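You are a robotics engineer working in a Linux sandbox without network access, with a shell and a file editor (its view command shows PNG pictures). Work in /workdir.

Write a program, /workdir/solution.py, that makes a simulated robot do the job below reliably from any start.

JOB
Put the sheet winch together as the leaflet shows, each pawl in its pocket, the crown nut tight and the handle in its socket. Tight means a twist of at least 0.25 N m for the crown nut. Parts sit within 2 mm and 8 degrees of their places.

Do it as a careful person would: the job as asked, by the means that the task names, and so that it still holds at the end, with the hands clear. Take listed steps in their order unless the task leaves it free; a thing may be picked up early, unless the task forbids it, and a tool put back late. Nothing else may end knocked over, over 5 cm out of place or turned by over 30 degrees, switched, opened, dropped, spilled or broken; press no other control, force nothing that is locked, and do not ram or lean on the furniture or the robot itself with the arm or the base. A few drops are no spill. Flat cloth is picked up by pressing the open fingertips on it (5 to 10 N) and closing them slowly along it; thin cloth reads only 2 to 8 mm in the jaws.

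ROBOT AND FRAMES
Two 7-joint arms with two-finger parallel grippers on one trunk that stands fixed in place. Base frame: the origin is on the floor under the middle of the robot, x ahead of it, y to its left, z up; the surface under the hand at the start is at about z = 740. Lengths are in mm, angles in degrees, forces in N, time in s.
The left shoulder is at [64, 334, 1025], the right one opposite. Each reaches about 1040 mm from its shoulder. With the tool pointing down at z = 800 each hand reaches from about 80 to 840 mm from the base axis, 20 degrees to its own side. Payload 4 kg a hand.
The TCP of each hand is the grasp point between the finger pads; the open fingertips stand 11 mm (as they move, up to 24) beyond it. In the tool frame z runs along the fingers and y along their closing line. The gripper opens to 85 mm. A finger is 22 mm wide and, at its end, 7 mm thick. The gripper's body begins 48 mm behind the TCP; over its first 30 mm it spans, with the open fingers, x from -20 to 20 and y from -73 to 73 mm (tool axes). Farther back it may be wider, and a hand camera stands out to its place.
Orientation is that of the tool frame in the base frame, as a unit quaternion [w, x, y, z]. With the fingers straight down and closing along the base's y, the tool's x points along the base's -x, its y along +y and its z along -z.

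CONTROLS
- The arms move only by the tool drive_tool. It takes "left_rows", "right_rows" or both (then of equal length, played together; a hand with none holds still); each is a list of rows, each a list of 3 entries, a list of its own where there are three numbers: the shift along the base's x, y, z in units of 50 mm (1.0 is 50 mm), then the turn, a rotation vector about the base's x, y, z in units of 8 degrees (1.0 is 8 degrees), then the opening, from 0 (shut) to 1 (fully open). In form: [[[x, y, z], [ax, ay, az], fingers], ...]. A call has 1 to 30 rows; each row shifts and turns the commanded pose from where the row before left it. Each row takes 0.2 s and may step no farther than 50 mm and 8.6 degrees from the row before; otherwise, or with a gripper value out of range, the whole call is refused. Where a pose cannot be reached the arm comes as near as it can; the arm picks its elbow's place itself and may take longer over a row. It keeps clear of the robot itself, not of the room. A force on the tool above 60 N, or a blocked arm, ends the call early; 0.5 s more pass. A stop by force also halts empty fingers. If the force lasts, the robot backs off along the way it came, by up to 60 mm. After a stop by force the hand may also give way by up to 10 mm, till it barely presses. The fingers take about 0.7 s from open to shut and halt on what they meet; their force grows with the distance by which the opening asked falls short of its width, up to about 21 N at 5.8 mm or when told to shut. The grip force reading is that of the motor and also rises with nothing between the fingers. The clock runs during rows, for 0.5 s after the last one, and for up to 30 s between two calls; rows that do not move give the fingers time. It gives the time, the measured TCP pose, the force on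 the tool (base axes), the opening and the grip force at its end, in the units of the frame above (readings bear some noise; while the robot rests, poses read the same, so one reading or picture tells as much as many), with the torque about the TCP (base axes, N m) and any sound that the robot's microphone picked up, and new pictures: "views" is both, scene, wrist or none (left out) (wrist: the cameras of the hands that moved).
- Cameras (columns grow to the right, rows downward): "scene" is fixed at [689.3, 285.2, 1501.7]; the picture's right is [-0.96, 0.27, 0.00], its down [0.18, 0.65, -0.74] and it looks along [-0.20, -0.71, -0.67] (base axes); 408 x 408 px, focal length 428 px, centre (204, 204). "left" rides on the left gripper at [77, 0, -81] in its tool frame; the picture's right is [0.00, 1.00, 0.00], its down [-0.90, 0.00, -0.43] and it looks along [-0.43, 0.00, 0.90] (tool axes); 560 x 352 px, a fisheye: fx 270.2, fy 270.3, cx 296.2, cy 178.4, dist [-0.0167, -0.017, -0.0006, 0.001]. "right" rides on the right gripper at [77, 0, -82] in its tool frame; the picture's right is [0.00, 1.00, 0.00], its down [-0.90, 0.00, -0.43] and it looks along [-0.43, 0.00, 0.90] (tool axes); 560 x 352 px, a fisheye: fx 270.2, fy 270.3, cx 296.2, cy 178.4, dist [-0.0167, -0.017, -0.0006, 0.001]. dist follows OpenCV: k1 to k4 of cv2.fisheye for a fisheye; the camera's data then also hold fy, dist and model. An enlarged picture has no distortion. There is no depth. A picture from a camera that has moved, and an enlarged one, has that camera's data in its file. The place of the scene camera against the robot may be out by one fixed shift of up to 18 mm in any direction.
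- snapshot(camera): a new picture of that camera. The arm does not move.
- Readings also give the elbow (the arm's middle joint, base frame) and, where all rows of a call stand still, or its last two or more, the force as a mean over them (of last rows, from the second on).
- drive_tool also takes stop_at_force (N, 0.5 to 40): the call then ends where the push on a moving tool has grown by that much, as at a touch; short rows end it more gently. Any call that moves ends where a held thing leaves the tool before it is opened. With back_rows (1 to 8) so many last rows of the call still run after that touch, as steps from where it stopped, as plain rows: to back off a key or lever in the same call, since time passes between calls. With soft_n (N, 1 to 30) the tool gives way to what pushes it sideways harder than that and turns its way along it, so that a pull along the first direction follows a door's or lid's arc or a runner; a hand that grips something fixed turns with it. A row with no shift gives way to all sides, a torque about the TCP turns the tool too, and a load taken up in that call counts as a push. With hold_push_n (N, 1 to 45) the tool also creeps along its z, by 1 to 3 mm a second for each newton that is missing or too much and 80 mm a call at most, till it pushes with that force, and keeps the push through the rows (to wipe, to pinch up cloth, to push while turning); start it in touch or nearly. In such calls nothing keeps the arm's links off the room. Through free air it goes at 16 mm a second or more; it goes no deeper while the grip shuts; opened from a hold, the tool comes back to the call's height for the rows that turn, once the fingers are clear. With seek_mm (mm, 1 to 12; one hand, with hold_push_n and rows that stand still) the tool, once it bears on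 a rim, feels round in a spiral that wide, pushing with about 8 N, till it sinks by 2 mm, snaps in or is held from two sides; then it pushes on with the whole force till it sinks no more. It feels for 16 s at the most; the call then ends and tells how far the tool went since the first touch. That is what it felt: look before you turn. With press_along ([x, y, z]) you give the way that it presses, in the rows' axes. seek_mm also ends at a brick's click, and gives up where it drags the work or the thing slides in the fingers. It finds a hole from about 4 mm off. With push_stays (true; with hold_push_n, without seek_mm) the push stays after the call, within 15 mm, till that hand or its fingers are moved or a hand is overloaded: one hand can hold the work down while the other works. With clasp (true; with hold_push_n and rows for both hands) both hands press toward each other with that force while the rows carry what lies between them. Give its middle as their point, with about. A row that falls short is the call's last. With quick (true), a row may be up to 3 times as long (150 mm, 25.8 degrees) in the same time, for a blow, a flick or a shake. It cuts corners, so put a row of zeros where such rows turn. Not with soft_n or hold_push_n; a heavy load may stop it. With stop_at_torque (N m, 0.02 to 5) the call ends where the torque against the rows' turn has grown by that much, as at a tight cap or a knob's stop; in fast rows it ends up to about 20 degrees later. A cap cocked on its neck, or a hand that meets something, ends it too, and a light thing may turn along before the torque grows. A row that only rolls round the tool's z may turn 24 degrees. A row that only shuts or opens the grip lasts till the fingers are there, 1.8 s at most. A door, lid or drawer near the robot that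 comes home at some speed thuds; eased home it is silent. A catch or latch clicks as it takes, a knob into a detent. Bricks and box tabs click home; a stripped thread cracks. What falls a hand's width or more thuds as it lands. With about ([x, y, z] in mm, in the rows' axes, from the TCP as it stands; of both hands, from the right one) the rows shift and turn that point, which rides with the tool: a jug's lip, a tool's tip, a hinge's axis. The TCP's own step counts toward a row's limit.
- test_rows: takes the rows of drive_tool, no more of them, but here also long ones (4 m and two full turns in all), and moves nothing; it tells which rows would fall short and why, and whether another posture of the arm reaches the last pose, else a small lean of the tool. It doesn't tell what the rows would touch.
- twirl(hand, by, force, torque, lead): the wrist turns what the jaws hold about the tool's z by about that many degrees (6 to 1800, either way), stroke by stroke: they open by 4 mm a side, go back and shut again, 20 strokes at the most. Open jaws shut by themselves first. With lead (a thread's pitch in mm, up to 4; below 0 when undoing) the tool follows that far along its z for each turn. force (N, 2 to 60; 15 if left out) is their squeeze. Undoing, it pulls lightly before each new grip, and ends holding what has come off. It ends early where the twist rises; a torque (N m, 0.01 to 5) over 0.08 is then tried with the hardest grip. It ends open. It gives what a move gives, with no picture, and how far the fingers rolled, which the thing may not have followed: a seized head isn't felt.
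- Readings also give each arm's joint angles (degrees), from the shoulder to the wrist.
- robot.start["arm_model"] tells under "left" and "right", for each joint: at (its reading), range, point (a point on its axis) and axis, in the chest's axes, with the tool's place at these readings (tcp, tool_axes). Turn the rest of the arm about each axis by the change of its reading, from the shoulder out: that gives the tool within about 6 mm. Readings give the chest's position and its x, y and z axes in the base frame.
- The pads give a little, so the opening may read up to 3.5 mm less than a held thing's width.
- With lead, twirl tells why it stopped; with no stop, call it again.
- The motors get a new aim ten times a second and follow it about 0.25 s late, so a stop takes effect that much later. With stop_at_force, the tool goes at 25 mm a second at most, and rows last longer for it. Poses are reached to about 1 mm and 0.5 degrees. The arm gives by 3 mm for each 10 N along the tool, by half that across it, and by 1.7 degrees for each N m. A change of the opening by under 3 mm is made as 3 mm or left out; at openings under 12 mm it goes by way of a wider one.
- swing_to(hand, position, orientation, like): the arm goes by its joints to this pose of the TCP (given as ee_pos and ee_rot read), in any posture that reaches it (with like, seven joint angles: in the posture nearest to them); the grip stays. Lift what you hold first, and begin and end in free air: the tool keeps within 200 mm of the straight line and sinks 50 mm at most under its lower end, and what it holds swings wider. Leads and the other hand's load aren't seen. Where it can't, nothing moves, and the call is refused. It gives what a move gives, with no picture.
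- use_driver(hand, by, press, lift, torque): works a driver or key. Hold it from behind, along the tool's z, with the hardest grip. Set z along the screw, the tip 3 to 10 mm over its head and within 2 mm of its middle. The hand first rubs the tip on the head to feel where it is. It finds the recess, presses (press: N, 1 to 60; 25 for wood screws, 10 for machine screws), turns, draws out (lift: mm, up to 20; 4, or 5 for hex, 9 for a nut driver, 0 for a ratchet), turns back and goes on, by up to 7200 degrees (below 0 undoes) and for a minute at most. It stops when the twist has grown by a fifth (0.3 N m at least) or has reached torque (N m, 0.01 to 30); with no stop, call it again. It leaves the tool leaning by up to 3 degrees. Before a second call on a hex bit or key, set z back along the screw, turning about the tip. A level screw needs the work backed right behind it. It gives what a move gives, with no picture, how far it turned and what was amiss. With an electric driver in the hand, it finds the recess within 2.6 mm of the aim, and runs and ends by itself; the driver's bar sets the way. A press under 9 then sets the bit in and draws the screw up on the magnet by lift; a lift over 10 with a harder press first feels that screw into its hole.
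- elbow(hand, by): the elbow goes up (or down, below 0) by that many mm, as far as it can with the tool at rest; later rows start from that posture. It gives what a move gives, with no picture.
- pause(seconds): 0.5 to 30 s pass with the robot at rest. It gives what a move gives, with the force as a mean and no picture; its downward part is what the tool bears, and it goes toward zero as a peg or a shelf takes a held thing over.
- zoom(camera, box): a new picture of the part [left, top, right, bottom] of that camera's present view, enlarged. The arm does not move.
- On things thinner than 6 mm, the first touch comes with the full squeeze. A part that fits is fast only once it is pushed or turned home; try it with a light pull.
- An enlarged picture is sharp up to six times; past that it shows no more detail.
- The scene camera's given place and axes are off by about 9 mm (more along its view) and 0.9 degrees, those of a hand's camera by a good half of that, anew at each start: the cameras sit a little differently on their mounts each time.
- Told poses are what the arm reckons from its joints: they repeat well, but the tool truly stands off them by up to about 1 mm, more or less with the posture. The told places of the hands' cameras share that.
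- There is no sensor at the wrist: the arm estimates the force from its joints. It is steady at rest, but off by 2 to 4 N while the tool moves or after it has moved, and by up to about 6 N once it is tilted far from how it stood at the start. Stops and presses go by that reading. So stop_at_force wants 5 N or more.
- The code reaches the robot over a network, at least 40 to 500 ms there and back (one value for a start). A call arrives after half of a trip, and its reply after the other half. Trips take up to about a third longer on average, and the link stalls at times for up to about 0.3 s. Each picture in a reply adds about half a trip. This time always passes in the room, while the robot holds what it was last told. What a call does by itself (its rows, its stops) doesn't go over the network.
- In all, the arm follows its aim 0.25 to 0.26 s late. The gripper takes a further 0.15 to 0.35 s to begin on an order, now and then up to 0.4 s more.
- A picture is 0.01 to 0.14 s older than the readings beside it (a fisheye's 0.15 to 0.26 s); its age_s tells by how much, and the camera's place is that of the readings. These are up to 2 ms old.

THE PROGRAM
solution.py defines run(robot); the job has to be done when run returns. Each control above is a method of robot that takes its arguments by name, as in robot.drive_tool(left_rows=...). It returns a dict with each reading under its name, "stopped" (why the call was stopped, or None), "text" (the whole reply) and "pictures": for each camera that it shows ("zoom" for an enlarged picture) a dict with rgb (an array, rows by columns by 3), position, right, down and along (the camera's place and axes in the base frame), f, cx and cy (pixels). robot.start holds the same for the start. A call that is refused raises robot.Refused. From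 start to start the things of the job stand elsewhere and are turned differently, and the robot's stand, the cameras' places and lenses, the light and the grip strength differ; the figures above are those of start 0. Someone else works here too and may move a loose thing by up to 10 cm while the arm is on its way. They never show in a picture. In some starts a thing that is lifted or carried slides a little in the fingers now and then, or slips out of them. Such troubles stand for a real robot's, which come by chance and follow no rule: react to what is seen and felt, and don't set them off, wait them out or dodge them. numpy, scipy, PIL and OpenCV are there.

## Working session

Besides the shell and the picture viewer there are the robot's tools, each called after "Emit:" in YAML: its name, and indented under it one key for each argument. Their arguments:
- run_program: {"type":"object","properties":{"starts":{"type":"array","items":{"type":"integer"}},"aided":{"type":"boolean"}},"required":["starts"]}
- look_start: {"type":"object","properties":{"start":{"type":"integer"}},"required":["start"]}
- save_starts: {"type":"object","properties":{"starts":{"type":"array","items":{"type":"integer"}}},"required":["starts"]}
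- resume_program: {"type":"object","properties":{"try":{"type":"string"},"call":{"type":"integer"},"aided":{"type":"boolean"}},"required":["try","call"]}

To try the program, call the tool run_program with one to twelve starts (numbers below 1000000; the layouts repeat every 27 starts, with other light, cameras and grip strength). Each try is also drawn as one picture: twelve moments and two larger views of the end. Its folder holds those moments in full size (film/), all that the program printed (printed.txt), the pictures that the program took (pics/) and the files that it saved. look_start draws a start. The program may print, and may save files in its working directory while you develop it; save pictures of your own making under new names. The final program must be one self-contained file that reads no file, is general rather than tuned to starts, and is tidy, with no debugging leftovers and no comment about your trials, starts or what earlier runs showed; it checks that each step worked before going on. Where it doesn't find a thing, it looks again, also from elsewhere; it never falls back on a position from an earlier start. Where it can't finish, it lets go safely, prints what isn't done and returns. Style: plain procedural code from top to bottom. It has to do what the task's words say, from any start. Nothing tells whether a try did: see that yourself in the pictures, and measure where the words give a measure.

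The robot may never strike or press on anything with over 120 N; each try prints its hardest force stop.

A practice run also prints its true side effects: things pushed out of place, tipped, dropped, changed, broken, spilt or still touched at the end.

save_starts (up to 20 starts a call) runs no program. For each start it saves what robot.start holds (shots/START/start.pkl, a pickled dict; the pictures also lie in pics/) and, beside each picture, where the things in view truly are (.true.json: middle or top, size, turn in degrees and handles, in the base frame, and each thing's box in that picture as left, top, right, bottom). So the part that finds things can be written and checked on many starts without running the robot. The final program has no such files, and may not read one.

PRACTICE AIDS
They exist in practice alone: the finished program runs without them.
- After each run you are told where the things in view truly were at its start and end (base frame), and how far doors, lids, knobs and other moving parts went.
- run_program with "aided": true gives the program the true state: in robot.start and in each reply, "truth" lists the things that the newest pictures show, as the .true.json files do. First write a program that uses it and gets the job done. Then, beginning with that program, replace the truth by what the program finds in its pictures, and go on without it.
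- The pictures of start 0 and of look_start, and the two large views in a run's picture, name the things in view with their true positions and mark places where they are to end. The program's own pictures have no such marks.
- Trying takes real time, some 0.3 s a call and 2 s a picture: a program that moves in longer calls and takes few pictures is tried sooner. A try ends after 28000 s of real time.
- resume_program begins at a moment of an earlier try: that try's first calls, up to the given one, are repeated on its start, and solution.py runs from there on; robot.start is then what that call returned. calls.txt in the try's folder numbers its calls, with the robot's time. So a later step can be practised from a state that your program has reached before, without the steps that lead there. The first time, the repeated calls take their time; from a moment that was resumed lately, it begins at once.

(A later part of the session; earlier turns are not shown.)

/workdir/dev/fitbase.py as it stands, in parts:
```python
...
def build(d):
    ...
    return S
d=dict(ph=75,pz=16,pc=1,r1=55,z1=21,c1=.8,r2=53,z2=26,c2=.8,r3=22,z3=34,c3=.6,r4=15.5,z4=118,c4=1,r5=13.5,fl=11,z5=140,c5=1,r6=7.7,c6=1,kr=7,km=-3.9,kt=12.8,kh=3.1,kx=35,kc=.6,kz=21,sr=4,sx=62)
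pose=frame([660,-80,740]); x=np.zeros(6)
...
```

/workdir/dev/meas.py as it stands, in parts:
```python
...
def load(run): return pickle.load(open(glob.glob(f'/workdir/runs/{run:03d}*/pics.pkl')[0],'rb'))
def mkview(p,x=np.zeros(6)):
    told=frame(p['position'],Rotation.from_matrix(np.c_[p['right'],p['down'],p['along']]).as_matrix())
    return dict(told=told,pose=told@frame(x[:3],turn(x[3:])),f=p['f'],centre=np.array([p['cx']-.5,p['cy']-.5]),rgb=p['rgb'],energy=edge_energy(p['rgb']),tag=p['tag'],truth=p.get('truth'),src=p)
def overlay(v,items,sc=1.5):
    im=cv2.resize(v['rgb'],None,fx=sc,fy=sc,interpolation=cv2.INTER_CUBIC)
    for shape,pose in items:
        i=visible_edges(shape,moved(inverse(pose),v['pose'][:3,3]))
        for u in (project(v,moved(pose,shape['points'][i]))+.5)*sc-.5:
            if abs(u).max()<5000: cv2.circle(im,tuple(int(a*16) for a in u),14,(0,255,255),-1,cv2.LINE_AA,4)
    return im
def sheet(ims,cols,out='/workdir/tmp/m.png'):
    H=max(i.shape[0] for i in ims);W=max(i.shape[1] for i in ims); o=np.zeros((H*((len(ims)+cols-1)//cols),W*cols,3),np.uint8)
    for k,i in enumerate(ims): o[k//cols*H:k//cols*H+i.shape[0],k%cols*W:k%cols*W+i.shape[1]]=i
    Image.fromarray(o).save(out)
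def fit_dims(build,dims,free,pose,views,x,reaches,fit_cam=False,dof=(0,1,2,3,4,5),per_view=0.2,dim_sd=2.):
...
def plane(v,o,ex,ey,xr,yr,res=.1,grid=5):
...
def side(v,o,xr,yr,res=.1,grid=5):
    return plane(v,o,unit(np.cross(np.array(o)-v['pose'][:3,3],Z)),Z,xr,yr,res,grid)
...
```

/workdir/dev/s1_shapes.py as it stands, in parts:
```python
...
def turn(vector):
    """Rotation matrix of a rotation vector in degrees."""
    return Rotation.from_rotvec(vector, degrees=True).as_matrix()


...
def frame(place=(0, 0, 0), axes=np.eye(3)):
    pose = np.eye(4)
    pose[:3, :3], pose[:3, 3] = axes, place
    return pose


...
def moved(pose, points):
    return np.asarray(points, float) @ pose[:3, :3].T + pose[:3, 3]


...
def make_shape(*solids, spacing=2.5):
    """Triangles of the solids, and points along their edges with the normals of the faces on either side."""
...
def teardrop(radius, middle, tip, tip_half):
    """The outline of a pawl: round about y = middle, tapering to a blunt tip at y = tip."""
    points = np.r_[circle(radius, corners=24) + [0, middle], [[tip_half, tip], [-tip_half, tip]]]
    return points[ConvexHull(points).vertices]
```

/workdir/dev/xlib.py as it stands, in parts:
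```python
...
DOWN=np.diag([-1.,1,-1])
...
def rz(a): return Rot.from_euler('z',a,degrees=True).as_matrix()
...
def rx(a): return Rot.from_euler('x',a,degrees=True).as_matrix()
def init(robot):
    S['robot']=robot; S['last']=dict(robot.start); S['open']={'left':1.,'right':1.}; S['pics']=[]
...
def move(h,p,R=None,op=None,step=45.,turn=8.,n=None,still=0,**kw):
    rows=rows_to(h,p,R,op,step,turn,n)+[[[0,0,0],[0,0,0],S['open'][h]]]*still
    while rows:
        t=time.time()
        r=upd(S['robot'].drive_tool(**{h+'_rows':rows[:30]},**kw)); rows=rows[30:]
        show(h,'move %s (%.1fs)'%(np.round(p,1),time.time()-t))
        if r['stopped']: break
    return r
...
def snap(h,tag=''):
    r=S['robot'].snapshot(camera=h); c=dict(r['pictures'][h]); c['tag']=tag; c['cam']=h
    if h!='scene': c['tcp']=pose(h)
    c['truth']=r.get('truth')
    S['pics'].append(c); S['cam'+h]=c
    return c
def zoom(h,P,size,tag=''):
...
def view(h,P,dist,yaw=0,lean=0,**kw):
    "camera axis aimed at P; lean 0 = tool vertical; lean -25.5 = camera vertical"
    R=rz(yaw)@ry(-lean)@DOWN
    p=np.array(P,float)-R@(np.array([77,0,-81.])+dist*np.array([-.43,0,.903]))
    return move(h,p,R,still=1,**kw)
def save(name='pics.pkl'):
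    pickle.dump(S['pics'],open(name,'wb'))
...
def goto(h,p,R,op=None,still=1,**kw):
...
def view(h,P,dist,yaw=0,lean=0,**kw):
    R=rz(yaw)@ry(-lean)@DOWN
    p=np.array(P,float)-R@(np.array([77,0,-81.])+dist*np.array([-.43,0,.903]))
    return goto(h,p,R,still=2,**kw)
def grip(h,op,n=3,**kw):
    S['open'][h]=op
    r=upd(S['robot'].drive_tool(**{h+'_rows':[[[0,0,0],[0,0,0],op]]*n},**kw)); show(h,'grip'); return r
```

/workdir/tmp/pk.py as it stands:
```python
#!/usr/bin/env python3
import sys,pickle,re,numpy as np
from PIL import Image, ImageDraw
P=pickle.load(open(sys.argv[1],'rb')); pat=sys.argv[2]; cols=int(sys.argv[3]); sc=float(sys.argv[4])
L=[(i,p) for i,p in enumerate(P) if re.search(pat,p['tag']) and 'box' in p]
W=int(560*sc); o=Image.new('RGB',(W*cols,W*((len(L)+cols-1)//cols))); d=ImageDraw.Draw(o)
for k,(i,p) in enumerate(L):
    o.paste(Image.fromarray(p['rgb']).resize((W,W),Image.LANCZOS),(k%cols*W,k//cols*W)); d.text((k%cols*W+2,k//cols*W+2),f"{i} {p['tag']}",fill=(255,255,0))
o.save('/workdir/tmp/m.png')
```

View /workdir/tmp/m.png

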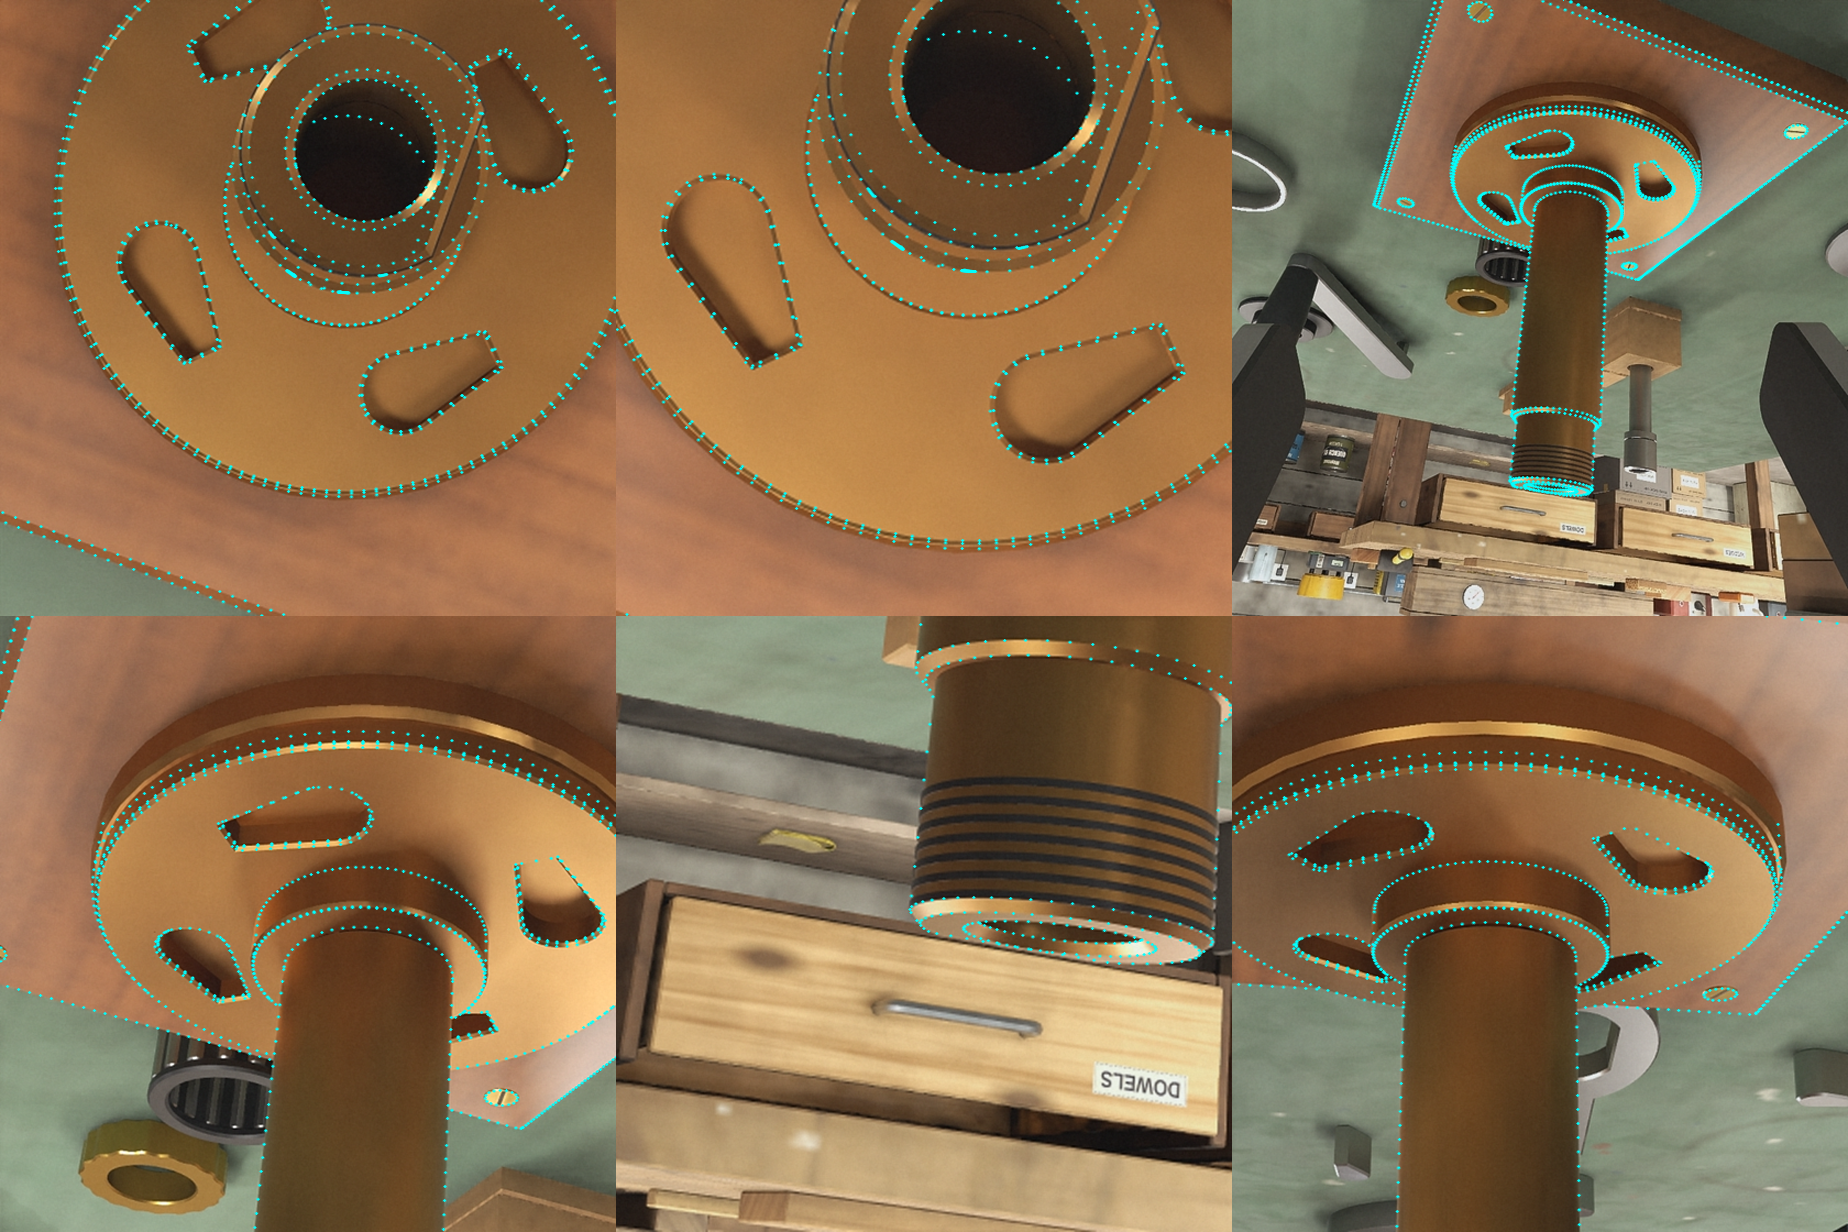

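```bash
cd /workdir; python3 - <<'E'
s=open('dev/fitbase.py').read()
s=s[:s.index('d=dict(ph')]+'''
d=dict(ph=75,pz=20,pc=1.5,r1=52,z1=27,c1=1,r2=50,z2=32,c2=.8,r3=21,z3=40,c3=.6,r4=15,z4=125,c4=1,r5=13,fl=10,z5=145.5,c5=1,r6=7.5,c6=1,kr=6.6,km=-5,kt=12.6,kh=3.1,kx=33.5,kc=.6,kz=27,sr=3.8,sx=61)
pose=frame([650,-80,740]); x=np.array([-1.23,7.19,7.69,-0.13,-0.24,0.23])
d,pose,x=fit_dims(build,d,[],pose,V[::3],x,[1.5,1.5,1,1,1,1],True,dof=(0,1,2,5),per_view=1)
big=[k for k in d if 'c' not in k and k not in('ph',)]
d,pose,x=fit_dims(build,d,big,pose,V,x,[1,1,.7,.7,.5,.5,.5],True,dof=(0,1,2,5),per_view=1)
d,pose,x=fit_dims(build,d,[k for k in d if k!='ph'],pose,V,x,[.4,.4,.3,.3,.3,.25,.25,.2,.2,.2],True,per_view=.5)
s=make_shape(*build(d))
pickle.dump((d,pose,x),open('tmp/base.pkl','wb'))
sheet([overlay(V[i],[(s,pose)],1.1) for i in (1,16,20)],3)
'''
open('dev/fitbase.py','w').write(s)
E
export OMP_NUM_THREADS=1; time python3 dev/fitbase.py
```

```text
rms 0.340 pose [650.8  -80.35 739.62] [ 0.   -0.   -0.32] cam [-0.71  6.44  7.26 -0.27 -0.36  0.47] shift [0.09 0.21 0.21] {}
rms 0.168 pose [650.79 -80.3  737.62] [-0.   0.  -0.1] cam [-1.24  7.35  7.15 -0.1  -0.24  0.24] shift [0.14 0.24 0.28] {'pz': 21.44, 'r1': 52.09, 'z1': 29.36, 'r2': 50.4, 'z2': 34.68, 'r3': 21.09, 'z3': 42.69, 'r4': 14.98, 'z4': 127.33, 'r5': 13.16, 'fl': 10.28, 'z5': 147.97, 'r6': 7.4, 'kr': 6.6, 'km': -5.03, 'kt': 12.61, 'kh': 3.12, 'kx': 33.56, 'kz': 29.54, 'sr': 3.86, 'sx': 61.23}
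rms 0.091 pose [650.75 -80.33 737.46] [-0.05  0.03 -0.05] cam [-1.44  7.28  7.68 -0.1  -0.19  0.19] shift [0.14 0.23 0.27] {'pz': 21.82, 'pc': 1.95, 'r1': 52.05, 'z1': 29.55, 'c1': 1.14, 'r2': 50.24, 'z2': 34.77, 'c2': 0.61, 'r3': 21.06, 'z3': 42.75, 'c3': 0.6, 'r4': 14.98, 'z4': 127.27, 'c4': 1.0, 'r5': 13.09, 'fl': 10.29, 'z5': 147.83, 'c5': 0.96, 'r6': 7.43, 'c6': 0.92, 'kr': 6.58, 'km': -5.02, 'kt': 12.59, 'kh': 3.08, 'kx': 33.5, 'kc': 0.62, 'kz': 29.75, 'sr': 3.8, 'sx': 61.04}
real	0m17.702s
user	0m14.752s
sys	0m2.257s
```

View /workdir/tmp/m.png

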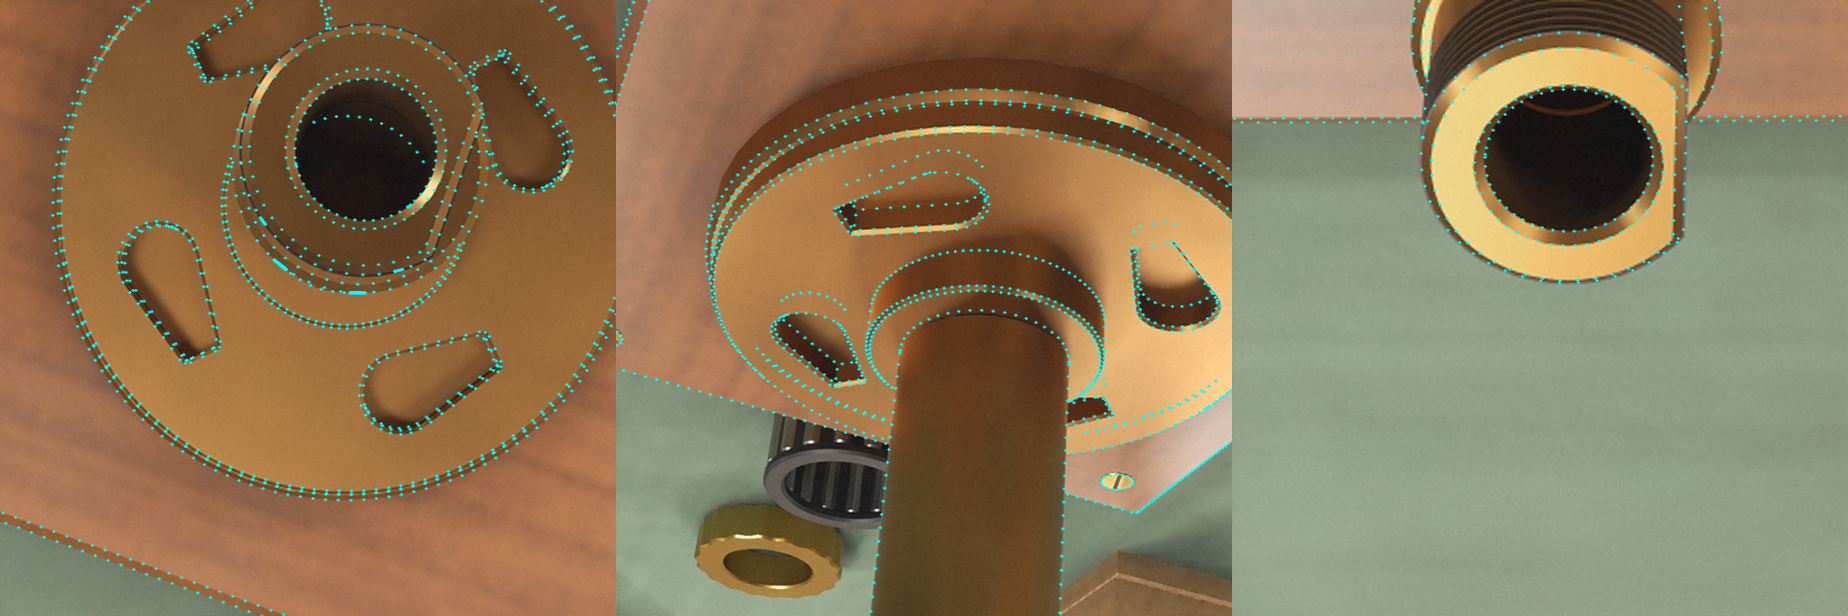

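```bash
cd /workdir
cat > dev/e5.py <<'E'
def run(robot):
    init(robot)
    B=np.array([650,-80,800.])
    goto('right',[400,-450,1050],rz(180)@DOWN)
    h='left'
    goto(h,[500,200,1050],rz(180)@DOWN)
    def shots(h,tag,P,size,L):
        for yaw,lean,d in L:
            view(h,P,d,yaw,lean); snap(h,tag)
            for s in np.atleast_1d(size): zoom(h,P,s,tag)
    shots(h,'baseL',B,[190],[(145,-25,270),(60,0,320),(30,40,300),(145,10,250),(250,25,330)])
    shots(h,'pawl',[526,74,747],36,[(270,30,220),(150,-25,200),(40,20,220)])
    shots(h,'feeder',[605,62,755],90,[(20,45,260),(60,0,220),(150,-25,240),(270,45,300)])
    shots(h,'drum',[620,331,768],130,[(300,50,330),(180,-25,260),(60,25,260)])
    shots(h,'rackL',[760,210,750],330,[(45,35,380),(170,-25,380),(300,35,380)])
    shots(h,'nylon',[760,195,759],65,[(300,35,220),(170,-25,220)])
    shots(h,'thrust',[763,283,759],65,[(170,-25,220),(300,35,220)])
    shots(h,'spacer',[890,327,745],55,[(310,35,240),(180,-25,220)])
    shots(h,'leaflet',[1000,-50,850],600,[(310,40,560),(20,50,620)])
    def pick(h,P,yaw,op):
        goto(h,[P[0],P[1],950],rz(yaw)@DOWN,op=op); goto(h,P,rz(yaw)@DOWN); grip(h,0,6); goto(h,[P[0],P[1],1000],rz(yaw)@DOWN)
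    def put(h,P,yaw,op):
        goto(h,[P[0],P[1],1000],rz(yaw)@DOWN); goto(h,np.add(P,[0,0,20]),rz(yaw)@DOWN); move(h,np.add(P,[0,0,1]),step=8); grip(h,op,5); goto(h,[P[0],P[1],1000],rz(yaw)@DOWN)
    goto(h,[500,300,1050],rz(180)@DOWN)
    pick(h,[620,331,798],180,1)
    goto(h,[500,150,1050],rx(-50)@rz(180)@DOWN)
    p,R=pose(h); shots('right','drumU',p+45*R[:,2],130,[(90,75,300),(120,70,300)])
    put(h,[620,331,798],180,1); goto(h,[450,400,1050],rz(270)@DOWN)
    h='right'
    goto(h,[500,-300,1050],rz(180)@DOWN)
    shots(h,'nut',[659,-258,745],60,[(180,-25,240),(310,30,330)])
    shots(h,'handle',[586,-336,770],220,[(180,-25,300),(36,52,380),(126,40,340)])
    shots(h,'stud',[633,-401,752],60,[(126,52,330),(50,55,400)])
    goto(h,[500,-300,1050],rz(90)@DOWN)
    shots(h,'rackR',[770,-320,760],330,[(45,35,400),(180,-25,400),(310,35,400)])
    shots(h,'spindle',[770,-230,810],[110,60],[(310,45,330),(180,-25,220),(60,45,300)])
    for tag,P,yaw,op in [('crownU',[535,-396,768],215,.8),('handleU',[586,-336,770],126,.6)]:
        goto(h,[500,-300,1050],rz(180)@DOWN)
        pick(h,P,yaw,op); snap(h,tag); zoom(h,pose(h)[0],130,tag)
        goto(h,[500,-150,1050],rx(50)@rz(180)@DOWN)
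        p,R=pose(h); shots('left',tag,p+20*R[:,2],110 if tag=='crownU' else 200,[(270,75,300),(240,70,300)])
        if tag=='handleU': zoom('left',p+25*R[:,2]+80*R[:,0],50,tag)
        put(h,P,yaw,op)
    save()
E
cat dev/xlib.py dev/e5.py > solution.py
```

```text
(no output)
```

Emit:
run_program:
  starts: [4]
  aided: true

```text
start 4: the program ran to its end; ended at 283 s after 182 calls; force stops 0; side effects: none; picture: runs/009_start4/film.png
truly, at the start (base frame, mm): pawl middle [621.0, 203.0, 747.0], turned 111.0 degrees; pawl middle [526.0, 74.0, 747.0], turned 86.0 degrees; pawl middle [665.0, 184.0, 747.0], turned -162.0 degrees; pawl middle [574.0, 232.0, 747.0], turned -142.0 degrees; winch spindle middle [770.0, -230.0, 796.0], turned -90.0 degrees; thrust washer middle [763.0, 283.0, 759.0], turned -93.0 degrees; roller bearing middle [657.0, -178.0, 751.0], turned 114.0 degrees; bearing spacer middle [890.0, 327.0, 745.0], turned -164.0 degrees; roller bearing middle [918.0, 220.0, 751.0], turned 123.0 degrees; winch drum middle [620.0, 331.0, 768.0], turned -60.0 degrees; wide-bore jaw middle [836.0, -76.0, 748.0], turned -8.0 degrees; stripper ring middle [501.0, -183.0, 745.0], turned -158.0 degrees; crown jaw middle [535.0, -396.0, 747.0], turned -174.0 degrees; nylon washer middle [760.0, 195.0, 759.0], turned -90.0 degrees; feeder arm middle [612.0, 51.0, 745.0], turned -177.0 degrees; winch handle middle [586.0, -336.0, 781.0], turned 126.0 degrees
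truly, at the end (base frame, mm): pawl middle [621.0, 203.0, 747.0], turned 111.0 degrees; pawl middle [526.0, 74.0, 747.0], turned 86.0 degrees; pawl middle [665.0, 184.0, 747.0], turned -162.0 degrees; pawl middle [574.0, 232.0, 747.0], turned -142.0 degrees; winch spindle middle [770.0, -230.0, 796.0], turned -90.0 degrees; thrust washer middle [763.0, 283.0, 759.0], turned -93.0 degrees; roller bearing middle [657.0, -178.0, 751.0], turned 114.0 degrees; bearing spacer middle [890.0, 327.0, 745.0], turned -164.0 degrees; roller bearing middle [918.0, 220.0, 751.0], turned 123.0 degrees; winch drum middle [620.0, 332.0, 768.0], turned -60.0 degrees; wide-bore jaw middle [836.0, -76.0, 748.0], turned -8.0 degrees; stripper ring middle [501.0, -183.0, 745.0], turned -158.0 degrees; crown jaw middle [535.0, -396.0, 747.0], turned -174.0 degrees; nylon washer middle [760.0, 195.0, 759.0], turned -90.0 degrees; feeder arm middle [612.0, 51.0, 745.0], turned -177.0 degrees; winch handle middle [586.0, -337.0, 781.0], turned 126.0 degrees
```

```bash
cd /workdir; grep -v 'None$' runs/009*/log.txt; grep '^grip' runs/009*/log.txt; tmp/pk.py runs/009*/pics.pkl 'U$|nut|handle|stud|rack|leaflet' 6 0.58
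```

```text
grip t 133.7 [620.4, 330.9, 798.8] [0.001, 1.0, -0.001, 0.001] F [1.0, 0.0, 0.2] M [0.07, 0.03, -0.03] w 58.0 31.6 q [5.1, 48.4, 9.8, 80.6, -9.5, 51.8, 7.4] None
grip t 153.4 [619.8, 331.2, 799.0] [-0.002, 1.0, 0.0, 0.0] F [-1.7, -1.9, -0.9] M [0.17, -0.22, -0.06] w 85.2 0.0 q [5.6, 48.3, 10.4, 80.7, -9.6, 51.8, 7.4] None
grip t 230.7 [534.5, -395.8, 768.4] [0.001, 0.954, 0.3, 0.0] F [1.3, 0.0, 1.0] M [-0.01, 0.18, 0.0] w 50.0 31.3 q [-34.4, 53.1, -44.0, 98.4, 47.5, 48.9, 3.6] None
grip t 250.7 [535.0, -395.9, 769.0] [0.0, 0.953, 0.302, -0.002] F [-0.5, -0.8, 2.5] M [0.16, -0.18, 0.16] w 67.7 0.0 q [-34.0, 52.9, -43.4, 98.0, 46.7, 49.1, 4.5] None
grip t 261.1 [586.2, -336.3, 770.5] [-0.001, 0.891, -0.455, 0.002] F [-0.9, -0.2, 0.8] M [-0.04, -0.14, -0.01] w 25.2 32.1 q [-15.5, 50.7, -25.4, 88.8, 27.3, 46.5, -74.8] None
grip t 280.6 [586.6, -336.3, 771.1] [0.0, 0.891, -0.454, -0.001] F [-0.8, -0.1, 0.7] M [-0.08, -0.09, 0.08] w 51.1 0.0 q [-15.6, 50.9, -25.6, 88.2, 27.1, 47.3, -74.4] None
```

View /workdir/tmp/m.png

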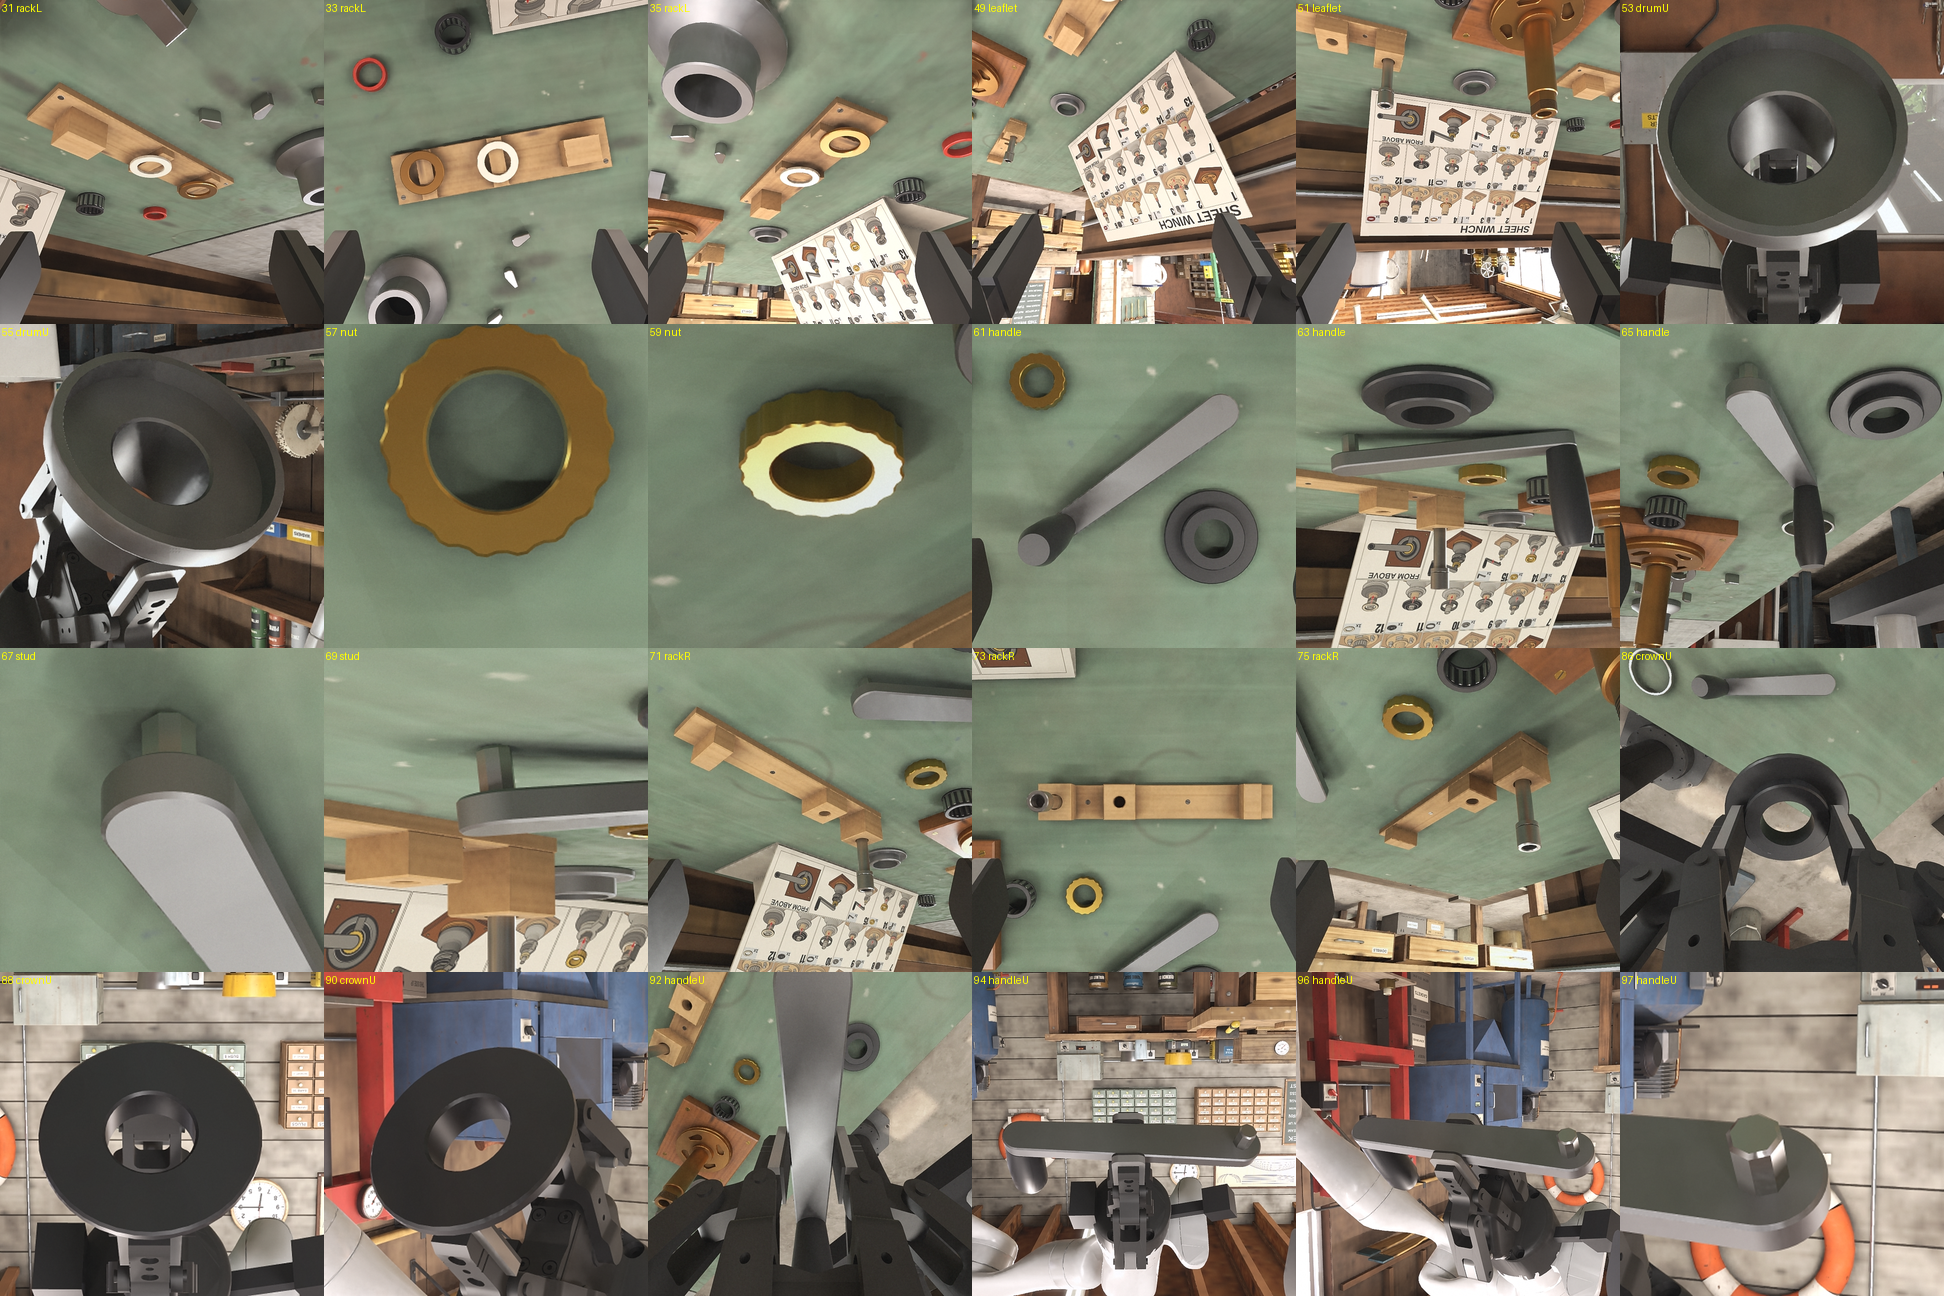

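```bash
cd /workdir; cat > tmp/t.py <<'E'
s=open('dev/fitbase.py').read(); exec(s[:s.index('d=dict(ph')])
d,pose,xr=pickle.load(open('tmp/base.pkl','rb'))
P=load(9); V=[mkview(p) for p in P if p['tag']=='baseL' and 'box' in p]
d,pose,xl=fit_dims(build,d,[],pose,V,np.zeros(6),[8,8,6,6,5,5,4,4,3,3,3,2,2,2,1.5,1.5,1,1,1,.7,.7,.5,.5,.4,.4,.3,.3],True,dof=(0,1,2,5),per_view=.5)
pickle.dump(dict(left=xl,right=xr),open('tmp/cal4.pkl','wb'))
E
python3 tmp/t.py
cat >> dev/meas.py <<'E'
def views4(run):
    cal=pickle.load(open('/workdir/tmp/cal4.pkl','rb'))
    return {i:mkview(p,cal[p['cam']]) for i,p in enumerate(load(run)) if 'box' in p and p['cam']!='scene'}
def tagged(V,t): return [v for v in V.values() if v['tag']==t]
E
cat > tmp/t.py <<'E'
exec(open('dev/meas.py').read())
V=views4(9); W=views4(6)
H=frame([586,-336,781],turn(Z*126)@turn(Y*5.5))
g=W[37]; p,R=g['src']['other']; g2=W[46]; p2,R2=g2['src']['other']
sheet([side(tagged(V,'drum')[0],[620,331,740],(-60,60),(-30,90),.2),side(tagged(V,'spindle')[0],[770,-230,740],(-60,60),(-5,115),.2),
 plane(V[63],H[:3,3],H[:3,0],H[:3,2],(-100,100),(-100,100),1/3,10),plane(V[61],moved(H,[0,0,-24]),H[:3,0],H[:3,1],(-100,100),(-100,100),1/3,10),
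 plane(g,p,R[:,0],R[:,2],(-120,120),(-205,35),.4,10),plane(g2,p2,R2[:,1],R2[:,2],(-120,120),(-205,35),.4,10),
 plane(V[33],[650,-80,746],Y,X,(140,440),(-40,260),.5,10),plane(V[73],[650,-380,748],Y,X,(-130,170),(-30,270),.5,10),plane(tagged(V,'feeder')[2],[612,51,745]+turn(Z*-177)@turn(X*-22)@[0,0,17.5],turn(Z*-177)@X,turn(Z*-177)@turn(X*-22)@Y,(-50,50),(-50,50),1/6)],3)
E
python3 tmp/t.py
```

```text
rms 0.137 pose [649.59 -80.35 738.45] [-0.05  0.03 -0.18] cam [ 3.8  -2.26 -0.94  0.08 -0.24  0.37] shift [0.17 0.23 0.17] {}
```

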